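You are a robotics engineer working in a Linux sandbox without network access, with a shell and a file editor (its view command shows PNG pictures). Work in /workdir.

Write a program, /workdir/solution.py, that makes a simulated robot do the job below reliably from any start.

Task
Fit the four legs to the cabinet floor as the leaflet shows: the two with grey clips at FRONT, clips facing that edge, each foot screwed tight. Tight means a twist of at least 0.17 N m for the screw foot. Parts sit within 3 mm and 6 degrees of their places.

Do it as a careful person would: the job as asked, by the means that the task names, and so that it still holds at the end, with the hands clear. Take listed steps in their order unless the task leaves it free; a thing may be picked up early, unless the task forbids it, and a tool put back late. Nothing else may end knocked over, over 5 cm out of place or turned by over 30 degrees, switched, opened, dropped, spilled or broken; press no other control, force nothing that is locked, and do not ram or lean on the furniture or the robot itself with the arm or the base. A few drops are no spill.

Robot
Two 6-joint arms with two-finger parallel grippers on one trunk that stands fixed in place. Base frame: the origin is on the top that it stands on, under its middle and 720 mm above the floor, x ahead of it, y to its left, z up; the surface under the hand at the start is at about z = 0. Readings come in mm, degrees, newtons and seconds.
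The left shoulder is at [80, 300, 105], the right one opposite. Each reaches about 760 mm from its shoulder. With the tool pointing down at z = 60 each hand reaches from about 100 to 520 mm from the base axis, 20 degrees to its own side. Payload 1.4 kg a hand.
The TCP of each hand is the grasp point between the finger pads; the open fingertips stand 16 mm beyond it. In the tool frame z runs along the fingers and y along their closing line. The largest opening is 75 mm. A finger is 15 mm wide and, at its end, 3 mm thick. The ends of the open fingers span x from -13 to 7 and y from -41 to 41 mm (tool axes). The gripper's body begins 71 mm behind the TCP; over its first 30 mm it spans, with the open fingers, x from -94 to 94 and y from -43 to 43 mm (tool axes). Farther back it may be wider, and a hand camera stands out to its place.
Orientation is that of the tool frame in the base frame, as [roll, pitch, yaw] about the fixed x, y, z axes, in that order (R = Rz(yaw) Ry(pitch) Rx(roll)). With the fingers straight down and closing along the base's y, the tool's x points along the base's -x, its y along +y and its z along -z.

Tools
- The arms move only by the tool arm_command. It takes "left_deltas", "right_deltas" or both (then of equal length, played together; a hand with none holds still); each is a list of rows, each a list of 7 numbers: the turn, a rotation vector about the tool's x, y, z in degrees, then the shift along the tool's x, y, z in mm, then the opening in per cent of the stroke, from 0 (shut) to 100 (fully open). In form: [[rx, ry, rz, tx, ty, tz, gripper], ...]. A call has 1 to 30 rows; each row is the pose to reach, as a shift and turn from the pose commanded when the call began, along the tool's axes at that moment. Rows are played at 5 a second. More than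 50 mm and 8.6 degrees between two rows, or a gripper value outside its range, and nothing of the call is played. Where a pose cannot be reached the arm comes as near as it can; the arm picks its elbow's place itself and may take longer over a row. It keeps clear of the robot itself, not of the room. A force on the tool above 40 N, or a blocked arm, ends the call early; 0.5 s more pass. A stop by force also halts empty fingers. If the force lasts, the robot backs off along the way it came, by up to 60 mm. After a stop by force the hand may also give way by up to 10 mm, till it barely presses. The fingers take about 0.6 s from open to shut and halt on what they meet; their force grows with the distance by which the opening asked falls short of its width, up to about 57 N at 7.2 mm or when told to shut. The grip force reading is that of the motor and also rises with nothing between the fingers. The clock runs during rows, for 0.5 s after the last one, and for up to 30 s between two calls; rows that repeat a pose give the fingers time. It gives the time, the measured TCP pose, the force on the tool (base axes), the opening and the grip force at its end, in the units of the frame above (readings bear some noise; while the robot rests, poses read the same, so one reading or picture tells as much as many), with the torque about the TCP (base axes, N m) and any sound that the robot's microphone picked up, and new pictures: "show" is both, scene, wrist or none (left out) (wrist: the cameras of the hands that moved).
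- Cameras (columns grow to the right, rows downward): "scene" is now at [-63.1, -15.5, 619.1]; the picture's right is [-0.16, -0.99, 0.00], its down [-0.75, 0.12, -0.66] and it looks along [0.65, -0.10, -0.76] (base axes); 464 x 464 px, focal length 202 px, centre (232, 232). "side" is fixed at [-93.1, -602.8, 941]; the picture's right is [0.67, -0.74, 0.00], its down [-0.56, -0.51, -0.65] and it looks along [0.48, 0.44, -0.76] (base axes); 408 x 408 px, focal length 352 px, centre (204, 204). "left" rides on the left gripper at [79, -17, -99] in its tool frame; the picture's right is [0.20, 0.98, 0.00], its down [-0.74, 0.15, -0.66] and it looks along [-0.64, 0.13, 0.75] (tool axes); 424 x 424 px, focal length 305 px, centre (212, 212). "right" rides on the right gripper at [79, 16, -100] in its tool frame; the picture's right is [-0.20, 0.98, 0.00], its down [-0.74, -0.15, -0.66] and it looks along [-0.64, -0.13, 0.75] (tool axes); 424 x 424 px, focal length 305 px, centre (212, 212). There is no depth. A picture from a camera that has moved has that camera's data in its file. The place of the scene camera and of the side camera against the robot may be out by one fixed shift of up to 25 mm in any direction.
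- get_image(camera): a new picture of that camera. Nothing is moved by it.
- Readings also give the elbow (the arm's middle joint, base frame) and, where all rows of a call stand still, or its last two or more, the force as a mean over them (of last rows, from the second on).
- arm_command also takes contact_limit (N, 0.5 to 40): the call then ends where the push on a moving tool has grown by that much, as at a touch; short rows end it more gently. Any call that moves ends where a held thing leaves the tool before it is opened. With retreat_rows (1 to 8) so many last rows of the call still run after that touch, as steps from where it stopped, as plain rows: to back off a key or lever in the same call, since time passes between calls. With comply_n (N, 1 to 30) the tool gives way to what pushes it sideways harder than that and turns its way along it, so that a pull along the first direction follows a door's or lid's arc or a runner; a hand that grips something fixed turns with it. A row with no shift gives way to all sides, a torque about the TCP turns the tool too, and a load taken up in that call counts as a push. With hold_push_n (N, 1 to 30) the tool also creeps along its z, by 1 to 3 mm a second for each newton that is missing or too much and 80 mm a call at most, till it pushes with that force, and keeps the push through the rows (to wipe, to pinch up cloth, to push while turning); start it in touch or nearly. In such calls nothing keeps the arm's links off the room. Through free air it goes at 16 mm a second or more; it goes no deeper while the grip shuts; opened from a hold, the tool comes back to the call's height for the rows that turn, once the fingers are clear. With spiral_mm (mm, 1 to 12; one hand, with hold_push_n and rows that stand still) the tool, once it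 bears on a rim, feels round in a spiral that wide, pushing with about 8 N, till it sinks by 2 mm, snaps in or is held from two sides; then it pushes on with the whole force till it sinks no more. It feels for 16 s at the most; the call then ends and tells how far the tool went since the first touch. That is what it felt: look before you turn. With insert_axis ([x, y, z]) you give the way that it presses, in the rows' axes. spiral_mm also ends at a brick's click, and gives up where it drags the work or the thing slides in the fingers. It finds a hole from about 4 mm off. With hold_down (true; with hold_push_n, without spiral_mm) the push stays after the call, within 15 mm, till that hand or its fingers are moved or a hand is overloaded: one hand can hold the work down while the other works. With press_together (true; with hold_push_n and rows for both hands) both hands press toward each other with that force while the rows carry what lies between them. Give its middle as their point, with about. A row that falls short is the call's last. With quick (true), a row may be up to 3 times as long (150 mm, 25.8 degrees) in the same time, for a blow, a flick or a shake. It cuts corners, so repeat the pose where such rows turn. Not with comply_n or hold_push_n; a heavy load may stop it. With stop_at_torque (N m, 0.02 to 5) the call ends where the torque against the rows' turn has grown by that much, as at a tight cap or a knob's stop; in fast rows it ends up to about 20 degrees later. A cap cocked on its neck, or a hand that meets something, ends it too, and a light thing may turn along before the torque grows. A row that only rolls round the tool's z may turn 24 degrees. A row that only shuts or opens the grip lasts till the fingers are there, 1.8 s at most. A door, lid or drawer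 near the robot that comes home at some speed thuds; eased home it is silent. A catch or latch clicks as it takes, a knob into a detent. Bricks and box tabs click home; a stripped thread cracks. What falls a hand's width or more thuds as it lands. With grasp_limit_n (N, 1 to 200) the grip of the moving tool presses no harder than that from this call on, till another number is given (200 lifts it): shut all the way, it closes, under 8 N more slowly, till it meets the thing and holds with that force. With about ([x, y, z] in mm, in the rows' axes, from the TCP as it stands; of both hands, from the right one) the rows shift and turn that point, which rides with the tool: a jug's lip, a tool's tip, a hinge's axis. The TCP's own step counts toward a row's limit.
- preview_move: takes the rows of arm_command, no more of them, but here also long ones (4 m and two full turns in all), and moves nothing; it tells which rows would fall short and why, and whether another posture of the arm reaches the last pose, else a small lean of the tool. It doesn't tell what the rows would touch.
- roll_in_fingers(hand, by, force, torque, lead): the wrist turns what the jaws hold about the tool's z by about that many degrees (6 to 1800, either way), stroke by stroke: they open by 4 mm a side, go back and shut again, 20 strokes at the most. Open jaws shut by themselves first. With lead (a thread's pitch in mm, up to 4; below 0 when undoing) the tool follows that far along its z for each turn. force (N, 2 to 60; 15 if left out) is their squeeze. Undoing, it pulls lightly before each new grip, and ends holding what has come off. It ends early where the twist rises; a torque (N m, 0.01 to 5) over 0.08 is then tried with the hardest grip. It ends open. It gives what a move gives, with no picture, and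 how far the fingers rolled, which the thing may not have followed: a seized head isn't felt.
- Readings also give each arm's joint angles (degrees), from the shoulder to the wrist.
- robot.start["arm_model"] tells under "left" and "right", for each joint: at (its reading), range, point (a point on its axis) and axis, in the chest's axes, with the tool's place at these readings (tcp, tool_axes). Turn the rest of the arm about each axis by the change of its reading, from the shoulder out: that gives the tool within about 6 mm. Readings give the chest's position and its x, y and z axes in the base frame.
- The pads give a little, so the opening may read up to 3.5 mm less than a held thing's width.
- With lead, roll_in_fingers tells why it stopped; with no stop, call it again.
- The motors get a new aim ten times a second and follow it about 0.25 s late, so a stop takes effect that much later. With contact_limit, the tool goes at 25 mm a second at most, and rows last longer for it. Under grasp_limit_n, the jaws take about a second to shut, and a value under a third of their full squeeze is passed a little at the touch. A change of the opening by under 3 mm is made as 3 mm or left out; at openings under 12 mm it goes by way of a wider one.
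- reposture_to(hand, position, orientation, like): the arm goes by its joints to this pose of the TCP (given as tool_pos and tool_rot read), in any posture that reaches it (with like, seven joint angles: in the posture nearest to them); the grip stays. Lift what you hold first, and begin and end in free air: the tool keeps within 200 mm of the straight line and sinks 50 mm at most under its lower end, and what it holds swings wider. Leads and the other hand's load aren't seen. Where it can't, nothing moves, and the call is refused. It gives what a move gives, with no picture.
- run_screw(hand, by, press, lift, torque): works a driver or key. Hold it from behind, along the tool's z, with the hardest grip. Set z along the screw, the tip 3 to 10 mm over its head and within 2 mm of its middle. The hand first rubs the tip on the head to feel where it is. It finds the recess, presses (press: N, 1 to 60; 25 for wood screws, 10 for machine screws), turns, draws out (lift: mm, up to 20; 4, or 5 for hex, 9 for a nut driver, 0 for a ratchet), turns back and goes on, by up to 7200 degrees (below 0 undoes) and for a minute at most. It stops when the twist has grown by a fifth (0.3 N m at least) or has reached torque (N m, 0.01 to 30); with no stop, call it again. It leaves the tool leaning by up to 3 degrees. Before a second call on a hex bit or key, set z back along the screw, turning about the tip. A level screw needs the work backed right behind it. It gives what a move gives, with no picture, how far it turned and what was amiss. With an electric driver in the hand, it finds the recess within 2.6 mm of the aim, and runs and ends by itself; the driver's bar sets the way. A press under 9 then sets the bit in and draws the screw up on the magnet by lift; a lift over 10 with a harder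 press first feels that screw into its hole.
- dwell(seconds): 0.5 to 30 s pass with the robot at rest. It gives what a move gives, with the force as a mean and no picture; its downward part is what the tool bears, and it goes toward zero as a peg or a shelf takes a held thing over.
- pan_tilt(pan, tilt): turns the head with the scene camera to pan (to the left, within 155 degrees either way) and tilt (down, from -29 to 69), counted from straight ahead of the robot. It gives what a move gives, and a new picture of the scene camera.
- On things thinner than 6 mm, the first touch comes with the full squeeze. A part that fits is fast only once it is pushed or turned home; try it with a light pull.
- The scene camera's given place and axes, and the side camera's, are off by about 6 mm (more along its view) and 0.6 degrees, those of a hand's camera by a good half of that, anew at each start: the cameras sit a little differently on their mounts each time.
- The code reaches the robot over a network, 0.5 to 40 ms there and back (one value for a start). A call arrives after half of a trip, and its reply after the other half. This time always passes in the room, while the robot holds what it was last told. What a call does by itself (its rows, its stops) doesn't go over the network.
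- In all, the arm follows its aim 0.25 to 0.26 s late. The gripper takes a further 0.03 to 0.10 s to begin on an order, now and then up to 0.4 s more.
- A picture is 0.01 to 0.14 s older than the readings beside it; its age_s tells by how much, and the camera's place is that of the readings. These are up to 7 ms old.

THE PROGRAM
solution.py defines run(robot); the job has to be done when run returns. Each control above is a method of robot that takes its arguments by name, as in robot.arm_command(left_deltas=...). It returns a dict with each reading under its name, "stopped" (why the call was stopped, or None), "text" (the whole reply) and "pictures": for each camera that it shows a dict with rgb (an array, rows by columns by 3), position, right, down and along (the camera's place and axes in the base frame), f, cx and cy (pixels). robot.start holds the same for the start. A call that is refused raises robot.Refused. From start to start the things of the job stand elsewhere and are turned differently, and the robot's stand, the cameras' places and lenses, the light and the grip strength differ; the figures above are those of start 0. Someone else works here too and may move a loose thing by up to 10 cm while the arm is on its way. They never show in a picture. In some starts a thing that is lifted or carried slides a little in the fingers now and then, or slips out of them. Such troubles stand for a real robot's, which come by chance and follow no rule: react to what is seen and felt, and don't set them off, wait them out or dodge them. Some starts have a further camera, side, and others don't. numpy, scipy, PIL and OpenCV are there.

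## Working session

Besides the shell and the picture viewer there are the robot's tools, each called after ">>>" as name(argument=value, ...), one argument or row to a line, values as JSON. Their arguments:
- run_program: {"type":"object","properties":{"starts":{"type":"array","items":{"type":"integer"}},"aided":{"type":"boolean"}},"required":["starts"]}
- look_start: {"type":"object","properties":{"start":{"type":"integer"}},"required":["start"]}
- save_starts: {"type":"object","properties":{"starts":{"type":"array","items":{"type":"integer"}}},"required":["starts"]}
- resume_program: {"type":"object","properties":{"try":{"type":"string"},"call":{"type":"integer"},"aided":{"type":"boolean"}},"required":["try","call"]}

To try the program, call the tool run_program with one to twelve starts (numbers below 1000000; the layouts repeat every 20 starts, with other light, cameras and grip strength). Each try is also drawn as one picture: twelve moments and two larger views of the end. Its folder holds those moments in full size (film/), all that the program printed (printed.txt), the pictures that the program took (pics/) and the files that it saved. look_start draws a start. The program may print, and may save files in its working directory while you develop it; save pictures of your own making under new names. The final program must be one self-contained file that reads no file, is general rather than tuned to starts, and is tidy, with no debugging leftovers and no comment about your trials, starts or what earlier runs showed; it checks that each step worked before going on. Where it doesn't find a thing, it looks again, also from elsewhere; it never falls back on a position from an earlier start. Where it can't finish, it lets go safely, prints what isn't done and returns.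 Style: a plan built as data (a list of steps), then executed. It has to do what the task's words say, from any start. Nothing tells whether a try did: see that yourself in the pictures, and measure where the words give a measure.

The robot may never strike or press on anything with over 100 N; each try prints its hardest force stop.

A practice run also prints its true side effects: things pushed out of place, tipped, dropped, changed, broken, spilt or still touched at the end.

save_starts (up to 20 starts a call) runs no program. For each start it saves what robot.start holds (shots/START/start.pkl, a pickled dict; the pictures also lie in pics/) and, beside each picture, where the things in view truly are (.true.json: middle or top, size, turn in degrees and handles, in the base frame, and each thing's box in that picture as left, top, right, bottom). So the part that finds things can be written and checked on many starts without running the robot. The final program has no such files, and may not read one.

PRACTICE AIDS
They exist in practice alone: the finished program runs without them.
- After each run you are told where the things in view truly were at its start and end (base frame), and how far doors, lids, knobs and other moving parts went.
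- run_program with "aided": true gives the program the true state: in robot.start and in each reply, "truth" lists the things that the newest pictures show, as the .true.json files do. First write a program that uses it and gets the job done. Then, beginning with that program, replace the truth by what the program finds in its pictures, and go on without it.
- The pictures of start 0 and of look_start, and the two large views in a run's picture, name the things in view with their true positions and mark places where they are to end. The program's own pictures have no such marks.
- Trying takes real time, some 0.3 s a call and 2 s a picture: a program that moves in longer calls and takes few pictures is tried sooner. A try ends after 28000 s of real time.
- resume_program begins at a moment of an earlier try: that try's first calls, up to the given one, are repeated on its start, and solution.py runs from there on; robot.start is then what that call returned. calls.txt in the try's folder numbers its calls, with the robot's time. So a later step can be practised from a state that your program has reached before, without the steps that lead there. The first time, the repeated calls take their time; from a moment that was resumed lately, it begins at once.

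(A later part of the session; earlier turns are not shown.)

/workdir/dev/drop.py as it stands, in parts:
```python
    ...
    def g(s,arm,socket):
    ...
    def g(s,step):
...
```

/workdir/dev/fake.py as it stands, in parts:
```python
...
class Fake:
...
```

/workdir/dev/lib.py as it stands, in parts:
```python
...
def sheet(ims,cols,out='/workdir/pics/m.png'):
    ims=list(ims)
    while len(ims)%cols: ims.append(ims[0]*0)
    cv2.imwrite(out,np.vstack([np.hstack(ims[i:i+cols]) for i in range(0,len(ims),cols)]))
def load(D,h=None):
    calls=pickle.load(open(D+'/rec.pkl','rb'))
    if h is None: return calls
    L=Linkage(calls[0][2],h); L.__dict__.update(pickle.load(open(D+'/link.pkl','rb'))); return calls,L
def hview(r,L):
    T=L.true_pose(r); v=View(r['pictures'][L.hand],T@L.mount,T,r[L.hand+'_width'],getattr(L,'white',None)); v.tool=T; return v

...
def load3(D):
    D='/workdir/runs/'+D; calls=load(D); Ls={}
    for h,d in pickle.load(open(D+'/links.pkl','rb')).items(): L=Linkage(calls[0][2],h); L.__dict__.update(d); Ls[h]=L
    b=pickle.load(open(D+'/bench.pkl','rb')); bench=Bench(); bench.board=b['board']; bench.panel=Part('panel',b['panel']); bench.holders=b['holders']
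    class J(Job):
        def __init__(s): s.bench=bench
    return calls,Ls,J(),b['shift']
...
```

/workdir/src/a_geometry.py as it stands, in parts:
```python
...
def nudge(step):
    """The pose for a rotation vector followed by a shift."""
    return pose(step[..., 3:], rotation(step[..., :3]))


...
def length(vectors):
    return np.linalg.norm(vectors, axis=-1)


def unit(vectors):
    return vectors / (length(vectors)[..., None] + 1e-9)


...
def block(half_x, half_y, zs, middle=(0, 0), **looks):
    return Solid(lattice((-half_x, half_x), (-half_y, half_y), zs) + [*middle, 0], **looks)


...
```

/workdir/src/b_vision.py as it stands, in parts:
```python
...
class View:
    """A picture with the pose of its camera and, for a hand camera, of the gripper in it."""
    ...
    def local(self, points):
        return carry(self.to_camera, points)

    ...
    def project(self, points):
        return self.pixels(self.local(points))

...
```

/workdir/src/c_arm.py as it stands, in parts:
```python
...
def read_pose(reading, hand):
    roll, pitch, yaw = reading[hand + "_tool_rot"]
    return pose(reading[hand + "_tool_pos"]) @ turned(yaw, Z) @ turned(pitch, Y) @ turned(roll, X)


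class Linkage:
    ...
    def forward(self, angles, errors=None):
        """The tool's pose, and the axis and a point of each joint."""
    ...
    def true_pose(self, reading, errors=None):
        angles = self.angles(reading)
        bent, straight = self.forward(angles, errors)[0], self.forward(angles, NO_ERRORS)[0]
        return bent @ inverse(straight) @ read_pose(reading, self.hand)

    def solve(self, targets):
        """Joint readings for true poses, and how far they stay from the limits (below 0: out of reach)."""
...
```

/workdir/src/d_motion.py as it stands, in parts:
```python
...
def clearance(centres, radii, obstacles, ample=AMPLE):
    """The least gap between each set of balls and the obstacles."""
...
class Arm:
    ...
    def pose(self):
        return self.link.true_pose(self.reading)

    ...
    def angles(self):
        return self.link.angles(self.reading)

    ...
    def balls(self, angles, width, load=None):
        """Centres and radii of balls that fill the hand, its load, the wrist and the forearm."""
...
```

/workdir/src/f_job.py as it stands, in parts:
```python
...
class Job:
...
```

View /workdir/pics/m.png

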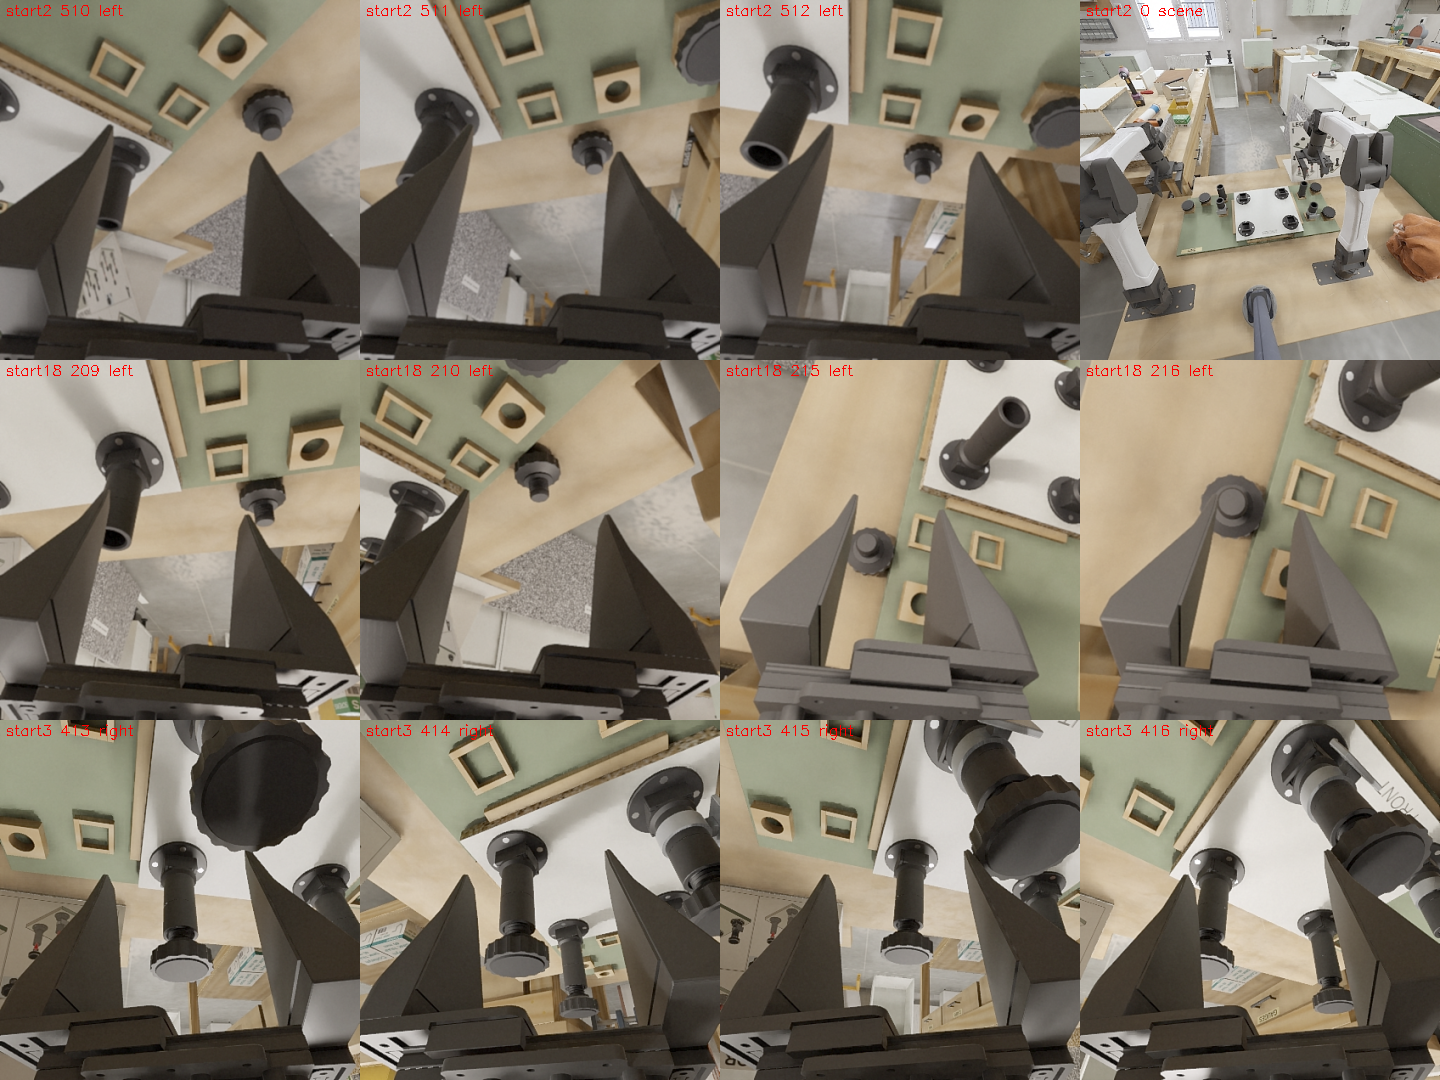

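```bash
cd /workdir/dev && export OMP_NUM_THREADS=1 OPENBLAS_NUM_THREADS=1 && cat > t25.py <<'E'
from fake import *
for D,cs in (('018_start18',(214,215,216,217,218,219,220)),('018_start2',(514,515,516,517,518,519))):
    calls,Ls,j0,shift=load3(D); L=Ls['left']; print(D,L.errors,L.low,L.high)
    aim=None
    for i in cs:
        n,kw,r=calls[i]; a=L.angles(r); T,ax,pts=L.forward(a)
        goal=read_pose(calls[i-1][2],'left')@nudge(np.array(kw['left_deltas'][-1][:6])); g=L.solve(L.true_pose(calls[i-1][2])@nudge(np.array(kw['left_deltas'][-1][:6])))[0]
        print(i,a,'goal',g,'tcp',T[:3,3].round(),'cam',(T@L.mount)[:3,3].round(),'wrist',pts[3:].round().tolist(),r['left_ft_force'],r['left_moment'])
    del calls
E
python3 t25.py; grep -nE "^  (21[7-9]|22[0-3]) l|choose_grasp foot" ../runs/018_start18/log.txt | cut -c1-140 | head -20
```

```text
018_start18 [ -0.21  -0.05   0.15  -0.59  -1.54  -0.75   0.2   -0.57   0.09  -0.76 -16.26  -2.  ] [-148.  -88.    2.  -88.    2. -118.] [173. 118. 175.  88. 178. 118.]
214 [25.2 30.7 64.4 80.1 69.4 62.9] goal [25.81 31.76 64.26 80.14 69.53 63.54] tcp [383.  24. 156.] cam [334.   8. 278.] wrist [[423.0, 113.0, 371.0], [465.0, 93.0, 301.0], [427.0, 97.0, 264.0]] [-1.5, 1.0, 0.0] [-0.01, -0.02, -0.01]
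215 [-2.3 35.2 75.7 71.7 36.6 95.4] goal [-2.49 40.29 79.93 64.88 47.18 98.79] tcp [486. 141. 157.] cam [509. 181. 282.] wrist [[479.0, 302.0, 291.0], [516.0, 304.0, 216.0], [478.0, 273.0, 197.0]] [-1.3, 0.4, -2.1] [-0.09, -0.03, -0.07]
216 [  1.   39.4  72.7  73.3  53.4 101.2] goal [  0.32  38.76  74.46  69.88  57.01 102.17] tcp [487. 142.  96.] cam [526. 143. 223.] wrist [[494.0, 278.0, 274.0], [528.0, 278.0, 198.0], [486.0, 256.0, 173.0]] [-1.4, -12.4, 7.3] [1.01, -0.15, -0.06]
217 [ 1.5 40.7 69.1 78.5 53.8 99.2] goal [ 2.73 38.51 64.44 77.91 50.24 12.54] tcp [481. 139. 102.] cam [524. 138. 228.] wrist [[500.0, 274.0, 281.0], [530.0, 273.0, 202.0], [487.0, 253.0, 179.0]] [0.1, -1.0, -1.4] [-0.14, -0.01, -0.08]
218 [15.8 31.1 77.4 63.5 87.2 71.2] goal [15.67 30.71 77.42 63.42 86.34 72.12] tcp [457. 117.  75.] cam [408.  53. 181.] wrist [[450.0, 174.0, 311.0], [498.0, 161.0, 244.0], [465.0, 167.0, 204.0]] [2.2, 0.3, 0.0] [-0.01, -0.02, -0.03]
219 [ 30.6  21.8  92.2  42.7 120.5  42.5] goal [ 30.59  21.02  93.09  41.6  120.79  42.43] tcp [458. 114.  79.] cam [343.  56. 111.] wrist [[373.0, 98.0, 305.0], [430.0, 65.0, 254.0], [419.0, 92.0, 210.0]] [0.8, -0.2, -0.3] [-0.02, -0.02, 0.02]
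220 [ 31.   22.8  90.5  43.8 120.7  41.8] goal [ 30.94  22.88  90.17  44.42 120.27  41.76] tcp [460. 111.  80.] cam [344.  54. 112.] wrist [[376.0, 94.0, 307.0], [433.0, 60.0, 255.0], [421.0, 87.0, 211.0]] [-1.7, 1.2, -0.4] [0.0, -0.01, -0.02]
018_start2 [ -0.54   0.2    0.38   0.29  -1.64   1.14   0.35  -0.73   0.24   1.48 -16.53  -0.9 ] [-148.  -88.    2.  -88.    2. -118.] [173. 118. 175.  88. 178. 118.]
514 [23.8 26.4 72.  71.8 72.1 62.2] goal [23.77 25.57 74.86 70.38 72.63 62.51] tcp [396.  40. 146.] cam [347.  18. 258.] wrist [[416.0, 129.0, 365.0], [463.0, 110.0, 298.0], [428.0, 112.0, 259.0]] [-0.6, 1.4, 0.6] [-0.01, 0.02, -0.01]
515 [-1.4 29.9 78.7 61.9 47.3 90.9] goal [-1.02 33.44 86.35 54.18 56.19 92.36] tcp [495. 152. 153.] cam [495. 166. 277.] wrist [[461.0, 297.0, 314.0], [512.0, 299.0, 247.0], [478.0, 274.0, 216.0]] [-0.9, 0.2, 0.1] [0.12, -0.03, 0.0]
516 [ 27.   18.2 100.6  31.8 115.3  34. ] goal [ 27.21  16.98  98.8   32.69 114.39  35.42] tcp [464. 133.  66.] cam [354.  84.  98.] wrist [[369.0, 129.0, 290.0], [432.0, 98.0, 244.0], [422.0, 120.0, 197.0]] [0.7, -0.4, -0.5] [0.0, -0.04, 0.03]
517 [ 27.7  17.7  99.9  31.1 115.6  34.5] goal [ 27.59  17.5   99.77  31.47 115.27  34.74] tcp [468. 126.  75.] cam [357.  77. 104.] wrist [[366.0, 125.0, 295.0], [431.0, 93.0, 252.0], [422.0, 114.0, 204.0]] [0.9, 0.3, 0.2] [0.01, 0.01, -0.05]
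518 [ 25.4  24.   99.   24.7 114.6  32.6] goal [ 25.23  24.11  99.36  24.46 114.06  32.48] tcp [495. 131.  43.] cam [384.  82.  72.] wrist [[391.0, 130.0, 263.0], [457.0, 100.0, 221.0], [448.0, 120.0, 172.0]] [-0.7, 0.4, -0.2] [-0.03, 0.0, 0.01]
519 [ 25.   24.   99.   24.7 113.7  32.3] goal [ 25.08  24.05  99.32  24.45 113.95  32.33] tcp [496. 132.  42.] cam [385.  84.  72.] wrist [[392.0, 132.0, 263.0], [459.0, 103.0, 221.0], [449.0, 122.0, 172.0]] [0.0, 0.7, -0.3] [-0.01, -0.01, 0.01]
910:> choose_grasp foot
911:< choose_grasp foot left worth 19.4 at [-1.4  0.8 34.4] lean 35 fits True cpu 0.4
951:> choose_grasp foot
952:< choose_grasp foot left worth -10.2 at [-1.9  5.3  1.5] lean 135 fits False cpu 3.5
959:> choose_grasp foot
960:< choose_grasp foot left worth -10.8 at [-1.4  3.9  0.7] lean 145 fits False cpu 3.5
966:> choose_grasp foot
967:< choose_grasp foot left worth -11.9 at [-2.9  8.   4.3] lean 135 fits False cpu 3.6
969:  217 l t624 rows 17 at [480.9 138.8 102.4] hd 96 err 92.4 42.4 F [0.1, -1.0, -1.4] Mz -0.08 w 44.4  stopped in row 4 (left hand): the f
973:> choose_grasp foot
974:< choose_grasp foot left worth -11.9 at [8.4 1.5 4.3] lean 135 fits False cpu 3.4
976:  218 l t631 rows 11 at [457.4 117.9  75.3] hd 55 err 1.2 3.6 F [2.2, 0.3, 0.0] Mz -0.03 w 44.4   stops so far: 2, the hardest at 58 N
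977:  219 l t633 rows 10 at [458.8 114.2  79.8] hd 19 err 0.9 3.0 F [0.8, -0.2, -0.3] Mz 0.02 w 44.4   stops so far: 2, the hardest at 58 N
979:  220 l t634 rows 2 at [460.  110.5  80.5] hd 18 err 0.7 1.2 F [-1.7, 1.2, -0.4] Mz -0.02 w 44.4   stops so far: 2, the hardest at 58 N
980:  221 l t637 rows 4 at [483.1 121.4  45.4] hd 18 err 0.3 1.2 F [-0.2, 0.6, -0.2] Mz 0.04 w 44.4 {'contact_limit': 10}  stops so far: 2, 
981:  222 l t638 rows 2 at [483.8 120.9  42.9] hd 18 err 0.3 1.5 F [-1.3, -0.6, -0.2] Mz 0.03 w 44.4 {'contact_limit': 10}  stops so far: 2,
982:  223 l t639 rows 1 at [483.5 120.7  42.5] hd 18 err 0.4 1.9 F [0.3, -0.5, -0.7] Mz 0.01 w 20.9   stops so far: 2, the hardest at 58 N
1013:> choose_grasp foot
1014:< choose_grasp foot left worth 29.1 at [-9.9  0.  37.9] lean 65 fits False cpu 9.0
1052:> choose_grasp foot
```

```bash
cd /workdir/dev && export OMP_NUM_THREADS=1 OPENBLAS_NUM_THREADS=1 && cat > t28.py <<'E'
from lib import *
calls,Ls,j0,shift=load3('018_start18'); ims=[]
vs=[View(calls[1][2]['pictures']['scene'])]+[hview(calls[i][2],Ls['left']) for i in (210,20)]
print(shift)
for k,v in enumerate(vs):
    im=cv2.resize((255*(v.rgb[:,:,::-1]/255.)**.75).astype(np.uint8),(700,700),interpolation=cv2.INTER_CUBIC); s=700/v.size[0]
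    for x in range(400,701,50):
        for y in range(100,501,50):
            p=np.array([x,y,0.])-(shift if k else 0)
            if v.local(p)[2]>30: cv2.circle(im,tuple((v.project(p)*s).astype(int)),3 if x%100 or y%100 else 5,(0,0,255) if x==500 else (255,0,0) if y==300 else (0,200,0),-1)
    ims.append(im)
sheet(ims[:2],2)
E
python3 t28.py
```

```text
[-1. 17.  0.]
```

View /workdir/pics/m.png

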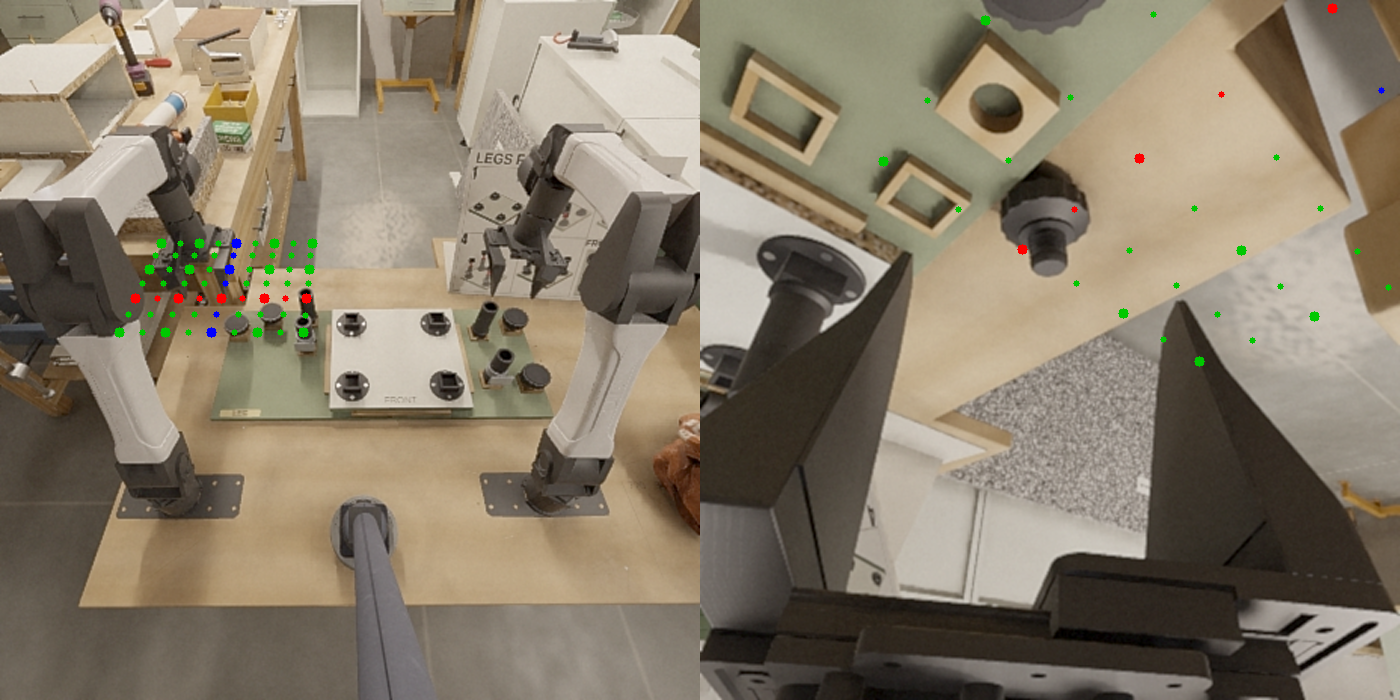

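```bash
cd /workdir/dev && export OMP_NUM_THREADS=1 OPENBLAS_NUM_THREADS=1 && cat > t28.py <<'E'
from lib import *
calls=load('/workdir/runs/018_start3'); sc=[(i,r['pictures']['scene']) for i,(n,kw,r) in enumerate(calls) if 'scene' in r.get('pictures',{})]; print([i for i,_ in sc])
st=pickle.load(open('/workdir/shots/0/start.pkl','rb'))
vs=[View(sc[-1][1]),View(st['pictures']['side'])]; ims=[]
for v in vs:
    c=v.project(np.array([480,280,120.])).astype(int); r=80; x0,y0=c-r; k=700/(2*r)
    im=cv2.copyMakeBorder((255*(v.rgb[:,:,::-1]/255.)**.75).astype(np.uint8),100,100,100,100,0)[y0+100:y0+100+2*r,x0+100:x0+100+2*r]; im=cv2.resize(im,(700,700),interpolation=cv2.INTER_CUBIC)
    for x in range(400,701,50):
        for y in range(200,501,50):
            cv2.circle(im,tuple(((v.project(np.array([x,y,180.]))+.5-[x0,y0])*k).astype(int)),2 if x%100 or y%100 else 4,(0,0,255) if x==500 else (255,0,0) if y==300 else (0,200,0),-1)
    ims.append(im)
sheet(ims,2)
E
python3 t28.py
```

```text
[0, 1, 419]
```

View /workdir/pics/m.png

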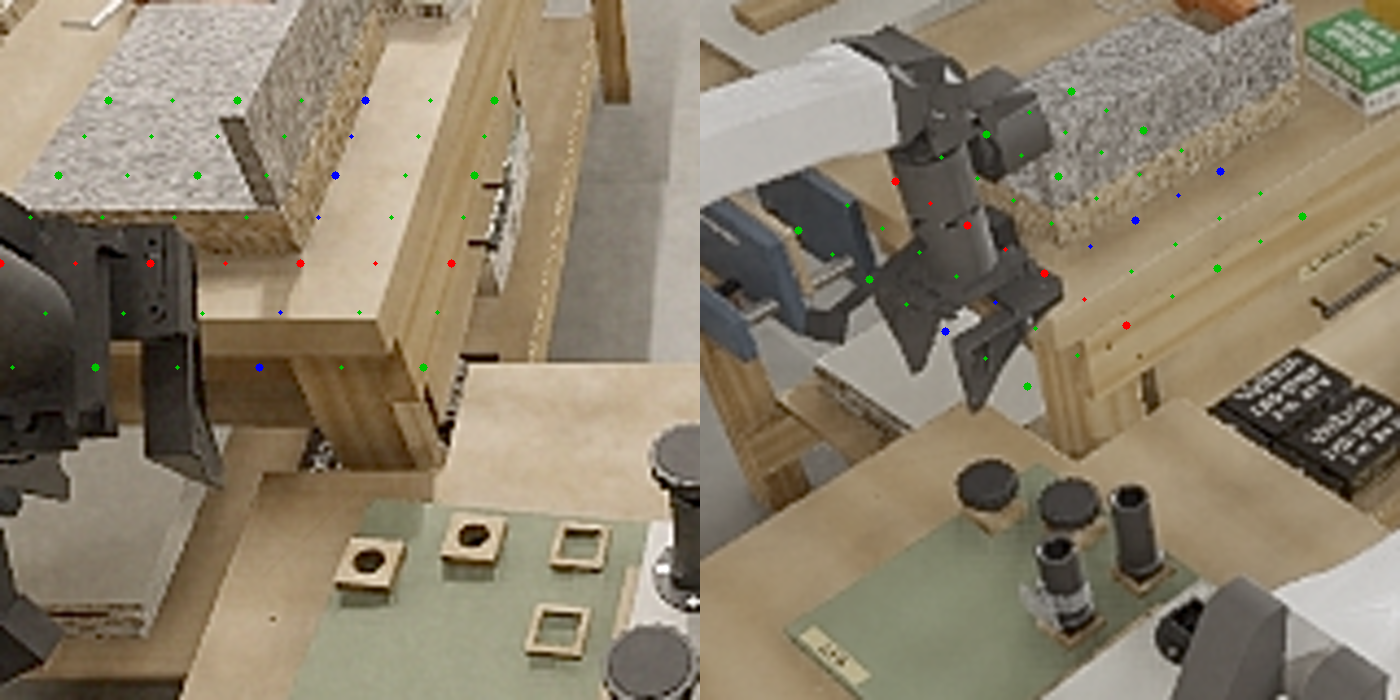

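```bash
cd /workdir/dev && export OMP_NUM_THREADS=1 OPENBLAS_NUM_THREADS=1 && cat > t25.py <<'E'
from fake import *
st=pickle.load(open('/workdir/shots/0/start.pkl','rb')); calls=load('/workdir/runs/018_start3'); sc=View(calls[419][2]['pictures']['scene']); sd=View(st['pictures']['side']); del calls
def ray(v,px):
    c=v.project(np.array([480,280,120.])).astype(int); p=np.array(px)/(700/160)+c-80-.5; return v.camera[:3,3],v.camera[:3,:3]@unit(np.r_[(p-v.centre)/v.focal,1])
(o1,d1),(o2,d2)=ray(sc,(378,320)),ray(sd,(360,330)); t=np.linalg.lstsq(np.c_[d1,-d2],o2-o1,rcond=None)[0]; print(o1+t[0]*d1,o2+t[1]*d2, 'scene ray at z180',o1+d1*(180-o1[2])/d1[2])
for D in ['017_start15','017_start7','017_start14','017_start3','017_start11','014_start1','018_start18','018_start2']:
    calls,Ls,j0,shift=load3(D); rb=Fake(0); rb.start=calls[0][2]; job=Job(rb); b=job.bench; b.__dict__.update(j0.bench.__dict__); b.astray=False
    arm=job.arms['left']; arm.link=L=Ls['left']; out=[]; box=[(pose(-shift),block(300,300,(135,180),(750,535)))]
    for i,(n,kw,r) in enumerate(calls):
        if 'left_deltas' in kw:
            rows=np.array(kw['left_deltas'])[:,:6]; prev=next(calls[k][2] for k in range(i-1,-1,-1) if 'left_tool_rot' in calls[k][2])
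            a=np.vstack([L.solve(L.true_pose(prev)@nudge(rows))[0],L.angles(r)]); g=clearance(*arm.balls(a,r['left_width']),box,80)
            out.append((round(float(g.min())),i,L.true_pose(r)[:3,3].round().tolist(),round(float(length(np.array(r['left_ft_force']))))))
    print(D,*sorted(out)[:5],sep='\n    '); del calls
E
python3 t25.py | sed 's/np.float64//g'
```

```text
[469.21 248.69 158.24] [472.78 251.74 164.19] scene ray at z180 [443.18 236.69 180.  ]
017_start15
    (-13, 76, [396.0, 216.0, 84.0], 1)
    (-12, 77, [395.0, 215.0, 84.0], 1)
    (-11, 78, [418.0, 204.0, 48.0], 1)
    (-11, 198, [389.0, 270.0, 47.0], 0)
    (-10, 200, [389.0, 270.0, 81.0], 2)
017_start7
    (-14, 76, [386.0, 187.0, 84.0], 1)
    (-14, 78, [407.0, 173.0, 47.0], 1)
    (-13, 77, [388.0, 186.0, 85.0], 1)
    (-9, 193, [378.0, 240.0, 47.0], 1)
    (-7, 79, [408.0, 173.0, 47.0], 1)
017_start14
    (-16, 79, [372.0, 204.0, 80.0], 1)
    (-13, 80, [371.0, 201.0, 84.0], 1)
    (-12, 81, [392.0, 187.0, 48.0], 1)
    (-10, 202, [364.0, 255.0, 46.0], 1)
    (-9, 203, [362.0, 256.0, 45.0], 0)
017_start3
    (-13, 85, [382.0, 187.0, 83.0], 1)
    (-11, 84, [380.0, 185.0, 83.0], 1)
    (-11, 86, [403.0, 175.0, 47.0], 0)
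    (-7, 207, [373.0, 241.0, 47.0], 1)
    (-7, 208, [373.0, 241.0, 45.0], 1)
017_start11
    (-15, 77, [413.0, 171.0, 48.0], 0)
    (-14, 75, [392.0, 184.0, 85.0], 1)
    (-14, 76, [391.0, 183.0, 85.0], 1)
    (-13, 210, [382.0, 238.0, 46.0], 1)
    (-10, 211, [382.0, 237.0, 47.0], 2)
014_start1
    (-17, 90, [377.0, 224.0, 48.0], 1)
    (-16, 91, [381.0, 223.0, 47.0], 2)
    (-10, 92, [380.0, 223.0, 47.0], 0)
    (-10, 93, [380.0, 223.0, 81.0], 1)
    (-3, 13, [221.0, 12.0, 178.0], 1)
018_start18
    (-67, 215, [486.0, 141.0, 157.0], 3)
    (-62, 216, [487.0, 141.0, 96.0], 14)
    (-55, 217, [481.0, 139.0, 102.0], 2)
    (-39, 172, [361.0, 129.0, 134.0], 2)
    (-37, 218, [457.0, 118.0, 75.0], 2)
018_start2
    (-61, 515, [495.0, 152.0, 153.0], 1)
    (-45, 502, [421.0, 177.0, 44.0], 1)
    (-45, 503, [421.0, 177.0, 44.0], 1)
    (-44, 501, [422.0, 177.0, 45.0], 1)
    (-41, 516, [464.0, 134.0, 66.0], 1)
```

```bash
cd /workdir && python3 - <<'E'
import glob,json
for n in range(20):
    seen={}
    for f in glob.glob(f'shots/{n}/pics/*.true.json')+glob.glob(f'shots/{n}/*.true.json'):
        d=json.load(open(f)); d=d if isinstance(d,list) else d.get('things',d.get('truth',[]))
        for t in d: seen[t['name']]=t.get('centre') or t.get('middle')
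    print(n,{k.split()[-2][:4]+k.split()[-1][:4]:v for k,v in seen.items() if k in('vice jaw','worktop end piece','cabinet floor panel','leg leaflet')})
E
```

```text
0 {'legleaf': [589.0, -454.0, 133.0], 'floopane': [325.0, -75.0, 32.0], 'vicejaw': [414.0, 640.0, 93.0], 'endpiec': [720.0, 450.0, 194.0]}
1 {'floopane': [325.0, -125.0, 32.0], 'legleaf': [574.0, -504.0, 133.0], 'vicejaw': [414.0, 590.0, 93.0], 'endpiec': [720.0, 400.0, 194.0]}
2 {'legleaf': [586.0, -453.0, 133.0], 'floopane': [325.0, -75.0, 32.0], 'vicejaw': [414.0, 640.0, 93.0], 'endpiec': [720.0, 450.0, 194.0]}
3 {'legleaf': [599.0, -436.0, 133.0], 'floopane': [325.0, -75.0, 32.0], 'vicejaw': [414.0, 640.0, 93.0], 'endpiec': [720.0, 450.0, 194.0]}
4 {'legleaf': [587.0, -455.0, 133.0], 'floopane': [325.0, -75.0, 32.0], 'vicejaw': [414.0, 640.0, 93.0], 'endpiec': [720.0, 450.0, 194.0]}
5 {'legleaf': [597.0, -438.0, 133.0], 'floopane': [325.0, -75.0, 32.0], 'vicejaw': [414.0, 640.0, 93.0], 'endpiec': [720.0, 450.0, 194.0]}
6 {'legleaf': [594.0, -456.0, 133.0], 'floopane': [325.0, -75.0, 32.0], 'vicejaw': [414.0, 640.0, 93.0], 'endpiec': [720.0, 450.0, 194.0]}
7 {'legleaf': [596.0, -444.0, 133.0], 'floopane': [325.0, -75.0, 32.0], 'vicejaw': [414.0, 640.0, 93.0], 'endpiec': [720.0, 450.0, 194.0]}
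8 {'legleaf': [597.0, -451.0, 133.0], 'floopane': [325.0, -75.0, 32.0], 'vicejaw': [414.0, 640.0, 93.0], 'endpiec': [720.0, 450.0, 194.0]}
9 {'legleaf': [593.0, -454.0, 133.0], 'floopane': [325.0, -75.0, 32.0], 'vicejaw': [414.0, 640.0, 93.0], 'endpiec': [720.0, 450.0, 194.0]}
10 {'legleaf': [592.0, -452.0, 133.0], 'floopane': [325.0, -75.0, 32.0], 'vicejaw': [414.0, 640.0, 93.0], 'endpiec': [720.0, 450.0, 194.0]}
11 {'legleaf': [576.0, -449.0, 133.0], 'floopane': [325.0, -75.0, 32.0], 'vicejaw': [414.0, 640.0, 93.0], 'endpiec': [720.0, 450.0, 194.0]}
12 {'legleaf': [600.0, -441.0, 133.0], 'floopane': [325.0, -75.0, 32.0], 'vicejaw': [414.0, 640.0, 93.0], 'endpiec': [720.0, 450.0, 194.0]}
13 {'legleaf': [612.0, -439.0, 133.0], 'floopane': [325.0, -75.0, 32.0], 'vicejaw': [414.0, 640.0, 93.0], 'endpiec': [720.0, 450.0, 194.0]}
14 {'legleaf': [597.0, -462.0, 133.0], 'floopane': [325.0, -75.0, 32.0], 'vicejaw': [414.0, 640.0, 93.0], 'endpiec': [720.0, 450.0, 194.0]}
15 {'floopane': [325.0, -75.0, 32.0], 'legleaf': [613.0, -450.0, 133.0], 'endpiec': [720.0, 450.0, 194.0]}
16 {'legleaf': [590.0, -435.0, 133.0], 'floopane': [325.0, -75.0, 32.0], 'vicejaw': [414.0, 640.0, 93.0], 'endpiec': [720.0, 450.0, 194.0]}
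17 {'legleaf': [604.0, -438.0, 133.0], 'floopane': [325.0, -75.0, 32.0], 'vicejaw': [414.0, 640.0, 93.0], 'endpiec': [720.0, 450.0, 194.0]}
18 {'legleaf': [593.0, -435.0, 133.0], 'floopane': [325.0, -75.0, 32.0], 'vicejaw': [414.0, 640.0, 93.0], 'endpiec': [720.0, 450.0, 194.0]}
19 {'legleaf': [598.0, -458.0, 133.0], 'floopane': [325.0, -75.0, 32.0], 'vicejaw': [414.0, 640.0, 93.0], 'endpiec': [720.0, 450.0, 194.0]}
```

```bash
cd /workdir && g(){ awk "/===== $2/{f=1} f&&/CASE/{print; exit} f" runs/018_start$1/log.txt | grep -E "DROP|FOUND|< choose_grasp|< resting_pose|^MISHAP [a-eg-z]|CASE|< lower|< confirm" | sed -E 's/ cpu.*//; s/est-true.*true tilt/true/' | cut -c1-170 | head -$3; echo; }; g 2 "fit the clip leg at the front right" 26; g 7 "fit the clip leg at the front left" 50; g 13 "fit the clip leg at the front right" 5;  g 18 "fit the plain leg at the rear right" 10
```

```text
< choose_grasp clip leg right worth 20.3 at [-1.8 -0.3 72.2] lean 25 fits True
DROP clip leg at [ 261.8 -217.9  131.2] tilt 1 axis hd 6 yaw 0.4 row 4 of 6
FOUND clip leg at [ 265.4 -280.5   35.5] tilt 94 axis hd -95 yaw -5.4 true 95 yaw 67.0 true at [259.0, -264.0, 37.0]
< choose_grasp clip leg right worth 15.6 at [ 0.   1.1 79.4] lean 55 fits False
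MISHAP pick the fingers missed the clip leg
FOUND clip leg at [ 266.3 -269.4   33.7] tilt 88 axis hd -89 yaw 1.7 true 90 yaw 3.0 true at [261.0, -253.0, 35.0]
< choose_grasp clip leg right worth 19.3 at [ 0.5  2.9 77.5] lean 55 fits False
< resting_pose [ 291. -452.    0.] tilt 0
FOUND clip leg at [ 293.5 -451.7   44.6] tilt 1 axis hd 87 yaw 123.1 true 0 yaw 33.0 true at [295.0, -439.0, 45.0]
< choose_grasp clip leg right worth 38.0 at [ 2.  -0.3 72.8] lean 5 fits False
< resting_pose [147. -56.   0.] tilt 0
FOUND clip leg at [149.2 -55.2  45.6] tilt 0 axis hd -77 yaw -87.8 true 0 yaw -177.0 true at [147.0, -34.0, 45.0]
< choose_grasp clip leg right worth 38.0 at [ 2.  -0.3 72.8] lean 5 fits False
< resting_pose [147. -56.   0.] tilt 0
FOUND clip leg at [145.9 -57.3  45.1] tilt 1 axis hd -76 yaw -89.4 true 0 yaw 180.0 true at [143.0, -37.0, 45.0]
< choose_grasp clip leg right worth 38.0 at [ 2.  -0.3 72.8] lean 5 fits False
< resting_pose [147. -56.   0.] tilt 0
FOUND clip leg at [146.6 -57.7  45.2] tilt 0 axis hd -71 yaw -90.6 true 0 yaw -180.0 true at [144.0, -37.0, 45.0]
< choose_grasp clip leg right worth 38.0 at [ 2.  -0.3 72.8] lean 5 fits False
< resting_pose [147. -56.   0.] tilt 0
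FOUND clip leg at [146.7 -57.7  44.6] tilt 0 axis hd -61 yaw -90.8 true 0 yaw -180.0 true at [144.0, -37.0, 45.0]
< choose_grasp clip leg right worth 38.0 at [ 2.  -0.3 72.8] lean 5 fits False
< resting_pose [147. -56.   0.] tilt 0
FOUND clip leg at [148.  -58.1  44.8] tilt 0 axis hd -67 yaw -90.4 true 0 yaw 180.0 true at [146.0, -37.0, 45.0]
< choose_grasp clip leg right worth 38.0 at [ 2.  -0.3 72.8] lean 5 fits False
< resting_pose [147. -56.   0.] tilt 0

< choose_grasp clip leg left worth 19.6 at [-1.7  0.6 72.2] lean 25 fits True
DROP clip leg at [314.5  60.6 126.7] tilt 1 axis hd -4 yaw -0.9 row 3 of 7
FOUND clip leg at [295.8 126.7  30.3] tilt 91 axis hd 79 yaw -11.2 true 91 yaw 4.0 true at [300.0, 142.0, 31.0]
< choose_grasp clip leg left worth 20.9 at [ 0.  -7.  80.4] lean 55 fits False
< resting_pose [138.  31.   0.] tilt 0
FOUND clip leg at [134.2  28.8  43.1] tilt 0 axis hd 25 yaw 151.3 true 0 yaw 61.0 true at [147.0, 41.0, 45.0]
< choose_grasp clip leg left worth 38.0 at [ 2.  -0.3 72.8] lean 5 fits False
< resting_pose [138.  43.   0.] tilt 0
FOUND clip leg at [138.9  43.   43.1] tilt 0 axis hd 8 yaw 109.8 true 0 yaw 20.0 true at [148.0, 54.0, 45.0]
< choose_grasp clip leg left worth 38.0 at [ 2.  -0.3 72.8] lean 5 fits False
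< resting_pose [138.  43.   0.] tilt 0
FOUND clip leg at [138.   42.4  42.7] tilt 0 axis hd 5 yaw 108.5 true 0 yaw 19.0 true at [148.0, 53.0, 45.0]
< choose_grasp clip leg left worth 38.0 at [ 2.  -0.3 72.8] lean 5 fits False
< resting_pose [138.  43.   0.] tilt 0
FOUND clip leg at [137.3  42.9  43.3] tilt 0 axis hd 23 yaw 109.0 true 0 yaw 19.0 true at [147.0, 54.0, 45.0]
< choose_grasp clip leg left worth 38.0 at [ 2.  -0.3 72.8] lean 5 fits False
< resting_pose [138.  43.   0.] tilt 0
FOUND clip leg at [137.8  44.   42.6] tilt 0 axis hd -1 yaw 109.3 true 0 yaw 20.0 true at [147.0, 55.0, 45.0]
< choose_grasp clip leg left worth 38.0 at [ 2.  -0.3 72.8] lean 5 fits False
< resting_pose [138.  43.   0.] tilt 0
FOUND clip leg at [137.1  44.   42.9] tilt 0 axis hd 11 yaw 109.3 true 0 yaw 20.0 true at [147.0, 55.0, 45.0]
< choose_grasp clip leg left worth 38.0 at [ 2.  -0.3 72.8] lean 5 fits False
< resting_pose [138.  43.   0.] tilt 0
FOUND clip leg at [137.1  43.5  43.2] tilt 0 axis hd 27 yaw 110.0 true 0 yaw 20.0 true at [147.0, 54.0, 45.0]
< choose_grasp clip leg left worth 38.0 at [ 2.  -0.3 72.8] lean 5 fits False
< resting_pose [138.  43.   0.] tilt 0
FOUND clip leg at [137.6  44.2  43.1] tilt 0 axis hd 3 yaw 109.1 true 0 yaw 19.0 true at [147.0, 55.0, 45.0]
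< choose_grasp clip leg left worth 38.0 at [ 2.  -0.3 72.8] lean 5 fits False
< resting_pose [138.  43.   0.] tilt 0
FOUND clip leg at [137.2  43.1  43. ] tilt 0 axis hd 11 yaw 111.1 true 0 yaw 21.0 true at [147.0, 54.0, 45.0]
< choose_grasp clip leg left worth 38.0 at [ 2.  -0.3 72.8] lean 5 fits False
< resting_pose [138.  43.   0.] tilt 0
FOUND clip leg at [138.2  43.7  43.1] tilt 0 axis hd -7 yaw 110.0 true 0 yaw 20.0 true at [148.0, 54.0, 45.0]
< choose_grasp clip leg left worth 38.0 at [ 2.  -0.3 72.8] lean 5 fits False
< resting_pose [138.  43.   0.] tilt 0
FOUND clip leg at [137.9  43.6  42.7] tilt 0 axis hd 17 yaw 111.0 true 0 yaw 21.0 true at [147.0, 54.0, 45.0]
< choose_grasp clip leg left worth 38.0 at [ 2.  -0.3 72.8] lean 5 fits False
< resting_pose [138.  43.   0.] tilt 0
FOUND clip leg at [137.9  43.9  43.3] tilt 0 axis hd 13 yaw 109.9 true 0 yaw 20.0 true at [148.0, 54.0, 45.0]
< choose_grasp clip leg left worth 38.0 at [ 2.  -0.3 72.8] lean 5 fits False
< resting_pose [138.  43.   0.] tilt 0
FOUND clip leg at [138.   44.   42.5] tilt 0 axis hd 2 yaw 109.0 true 0 yaw 19.0 true at [147.0, 55.0, 45.0]
< choose_grasp clip leg left worth 38.0 at [ 2.  -0.3 72.8] lean 5 fits False
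< resting_pose [138.  43.   0.] tilt 0
FOUND clip leg at [138.5  44.1  42.9] tilt 0 axis hd 18 yaw 111.4 true 0 yaw 21.0 true at [148.0, 55.0, 45.0]
< choose_grasp clip leg left worth 38.0 at [ 2.  -0.3 72.8] lean 5 fits False
< resting_pose [138.  31.   0.] tilt 0
FOUND clip leg at [138.4  31.5  42.9] tilt 0 axis hd 28 yaw 89.0 true 0 yaw -1.0 true at [146.0, 42.0, 45.0]
< choose_grasp clip leg left worth 1.9 at [ 2.   3.4 76.7] lean 25 fits True
< lower True

< choose_grasp clip leg right worth 20.3 at [-1.8 -0.3 72.2] lean 25 fits True
DROP clip leg at [ 242.7 -214.2  129.2] tilt 0 axis hd 55 yaw 0.8 row 3 of 6
FOUND clip leg at [ 271.3 -277.2   36.7] tilt 101 axis hd -64 yaw 27.9 true 101 yaw 156.0 true at [291.0, -290.0, 37.0]
MISHAP choose_grasp the clip leg lies where no hand can take it
FOUND clip leg at [ 272.5 -277.4   36.4] tilt 100 axis hd -63 yaw 28.5 true 101 yaw 156.0 true at [291.0, -290.0, 37.0]

< choose_grasp plain leg right worth 21.4 at [-1.8 -0.3 72.2] lean 25 fits True
DROP plain leg at [ 398.4 -231.   130.9] tilt 0 axis hd 5 yaw -1.2 row 3 of 5
FOUND plain leg at [ 389.6 -284.4   35.6] tilt 82 axis hd -88 yaw 2.7 true 84 yaw -90.0 true at [387.0, -268.0, 37.0]
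< choose_grasp plain leg right worth 0.6 at [-5.5  6.5 78.7] lean 45 fits True
MISHAP insert the plain leg slipped out of the right hand
FOUND plain leg at [ 438.  -314.9   29.6] tilt 91 axis hd 169 yaw 79.6 true 92 yaw 77.0 true at [436.0, -298.0, 30.0]
MISHAP choose_grasp the plain leg lies where no hand can take it
FOUND plain leg at [ 437.8 -314.8   29.8] tilt 91 axis hd 169 yaw 76.9 true 92 yaw 77.0 true at [436.0, -298.0, 30.0]
MISHAP choose_grasp the plain leg lies where no hand can take it
FOUND plain leg at [ 437.7 -314.7   30.1] tilt 91 axis hd 169 yaw -100.2 true 92 yaw 77.0 true at [436.0, -298.0, 30.0]
```

```bash
cd /workdir && g(){ awk "/===== $2/{f=1} f&&/CASE/{print; exit} f" runs/018_start$1/log.txt | grep -E "DROP|FOUND|< choose_grasp|< resting_pose|^MISHAP [a-eg-z]|CASE|< lower|< confirm" | sed -E 's/ cpu.*//; s/axis hd.*est-true/err/; s/\] tilt [0-9.]+ true tilt/] true/' | cut -c1-170 | head -$3; echo; }; g 13 "set the foot on the rear left" 26; g 13 "set the foot on the front left" 20; g 17 "set the foot on the front right" 8;  g 18 "set the foot on the front right" 12; g 2 "set the foot on the rear left" 5; grep -h "^DROP" -A0 runs/018_start{7,17}/log.txt | grep -E "plain|foot" | cut -c1-120;  grep -h "^DROP" runs/018_start13/log.txt | tail -1
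```

```text
< choose_grasp foot left worth 19.4 at [-1.4  0.8 34.4] lean 35 fits True
DROP foot at [377.3  23.3 205.8] tilt 0 axis hd -167 yaw -10.3 row 10 of 11
FOUND foot at [ 62.7 210.2  98.6] tilt 67 err [-305.3  -47.9   62.7] true 0 yaw -90.0 true at [389.0, 255.0, 33.0]
< choose_grasp foot right worth 31.4 at [-1.  -1.7 36. ] lean 15 fits False
MISHAP pick the foot is not where it was
FOUND foot at [ 75.3 229.3 128.4] tilt 60 err [-295.6  -31.2   91.6] true 0 yaw -90.0 true at [389.0, 255.0, 33.0]
< choose_grasp foot right worth 4.6 at [-3.7 -6.4 42.5] lean 35 fits True
MISHAP pick the foot is not where it was
FOUND foot at [  80.6 -184.1  105.4] tilt 71 err [-162.8  133.3   69.9] true 0 yaw -92.0 true at [260.0, -331.0, 33.0]
< choose_grasp foot left worth 16.5 at [-1.6 -0.3 34.4] lean 35 fits True
MISHAP pick the foot is not where it was
FOUND foot at [  59.  -197.5   85.2] tilt 60 err [-183.2  119.3   48.3] true 0 yaw -92.0 true at [260.0, -331.0, 33.0]
< choose_grasp foot left worth 3.1 at [-6.4  3.7 42.5] lean 35 fits True
MISHAP pick the foot is not where it was
CASE set the foot on the rear left leg FAILED calls 185 402

< choose_grasp foot left worth 21.6 at [-1.8  0.3 34.7] lean 25 fits True
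DROP foot at [357.1 202.1 128.8] tilt 0 axis hd 102 yaw -11.2 row 4 of 15
FOUND foot at [357.9 202.4  39.1] tilt 1 err [-1.  -0.5 -1.6] true 0 yaw -101.0 true at [382.0, 193.0, 33.0]
< choose_grasp foot left worth 20.3 at [ 0.9 -1.6 34.7] lean 25 fits True
MISHAP pick the foot is not where it was
FOUND foot at [299.6 230.5  34.6] tilt 58 err [-2.  -0.1 -0.5] true 60 yaw -112.0 true at [319.0, 224.0, 31.0]
< choose_grasp foot left worth 11.7 at [-0.2  1.4 34.1] lean 45 fits True
< lower True
< confirm foot True
CASE set the foot on the front left leg OK calls 402 435

< choose_grasp foot right worth 20.4 at [-1.6 -0.9 34.7] lean 25 fits True
DROP foot at [ 269.4 -151.9  204.1] tilt 0 axis hd 159 yaw 10.2 row 10 of 11
FOUND foot at [  92.4 -206.    19.4] tilt 64 err [-181.9  -58.6 -119.9] true 0 yaw -81.0 true at [250.0, -165.0, 136.0]
MISHAP choose_grasp the foot lies where no hand can take it
FOUND foot at [ 106.7 -188.4   35.6] tilt 45 err [-161.7  -41.8 -105.8] true 0 yaw -81.0 true at [250.0, -165.0, 136.0]
< choose_grasp foot right worth 7.8 at [-1.3  3.7 39.2] lean 25 fits True
MISHAP pick the right arm stopped short: stopped in row 7 (right hand): the force on the tool passed its limit at 46 N (the readings are from after the stop); the command
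MISHAP choose_grasp the foot lies where no hand can take it

< choose_grasp foot right worth 20.2 at [-0.9  1.6 34.7] lean 25 fits True
MISHAP pick the foot is not where it was
FOUND foot at [ 267.  -438.3   15.2] tilt 176 err [-0.4  0.8  1.9] true 180 yaw 125.0 true at [266.0, -422.0, 21.0]
< choose_grasp foot right worth -3.9 at [4.3 3.6 1.5] lean 135 fits False
< resting_pose [ 320.  -411.9   32.1] tilt 100
FOUND foot at [ 334.9 -427.2   22.5] tilt 58 err [ 0.3  0.3 -0.6] true 60 yaw 164.0 true at [334.0, -404.0, 19.0]
< choose_grasp foot right worth 16.7 at [-0.6  1.7 34.7] lean 25 fits True
DROP foot at [ 315.3 -260.1  156.4] tilt 27 axis hd -40 yaw 57.8 row 15 of 26
FOUND foot at [ 527.7 -462.3   61. ] tilt 94 err [ 124.4 -119.    26.6] true 21 yaw -68.0 true at [403.0, -334.0, 35.0]
< choose_grasp foot right worth 37.2 at [-0.   0.2 37.5] lean 85 fits False
MISHAP pick the foot is not where it was
FOUND foot at [ 140.5 -507.    23.5] tilt 57 err [0.3 0.1 0.3] true 60 yaw -158.0 true at [137.0, -484.0, 19.0]

< choose_grasp foot left worth 19.4 at [-1.4  0.8 34.4] lean 35 fits True
MISHAP pick the foot is not where it was
FOUND foot at [422.7 175.9  39.6] tilt 18 err [-0.5  0.5 -2.7] true 19 yaw -77.0 true at [422.0, 190.0, 35.0]
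< choose_grasp foot left worth 16.5 at [-0.  -1.6 34.4] lean 35 fits True
DROP foot at [419.3  92.1 141.4] tilt 7 axis hd -8 yaw -153.3 row 6 of 12

DROP plain leg at [ 392.3 -179.1  140.9] tilt 0 axis hd 35 yaw 0.1 row 5 of 5
DROP plain leg at [416.   81.7 123.7] tilt 0 axis hd -50 yaw 1.0 row 2 of 6
DROP foot at [359.4  83.8 146.6] tilt 1 axis hd -142 yaw -16.1 row 6 of 14
DROP foot at [ 404.4 -211.3  184.9] tilt 0 axis hd -172 yaw 23.5 row 7 of 10
DROP foot at [ 265.7 -271.4  155. ] tilt 2 axis hd 42 yaw 4.4 row 5 of 11
DROP plain leg at [ 411.5 -212.6  127.6] tilt 1 axis hd 42 yaw 1.9 row 3 of 6
DROP plain leg at [434.2  65.7 133.1] tilt 0 axis hd 78 yaw -0.2 row 4 of 6
DROP foot at [269.6  26.3 204.1] tilt 0 axis hd 89 yaw -30.3 row 15 of 16
DROP foot at [ 426.6 -166.3  199. ] tilt 0 axis hd 153 yaw 27.0 row 8 of 10
DROP foot at [ 269.4 -151.9  204.1] tilt 0 axis hd 159 yaw 10.2 row 10 of 11
DROP foot at [ 376.8 -155.2  206.1] tilt 0 axis hd -96 yaw 30.2 row 9 of 10
```

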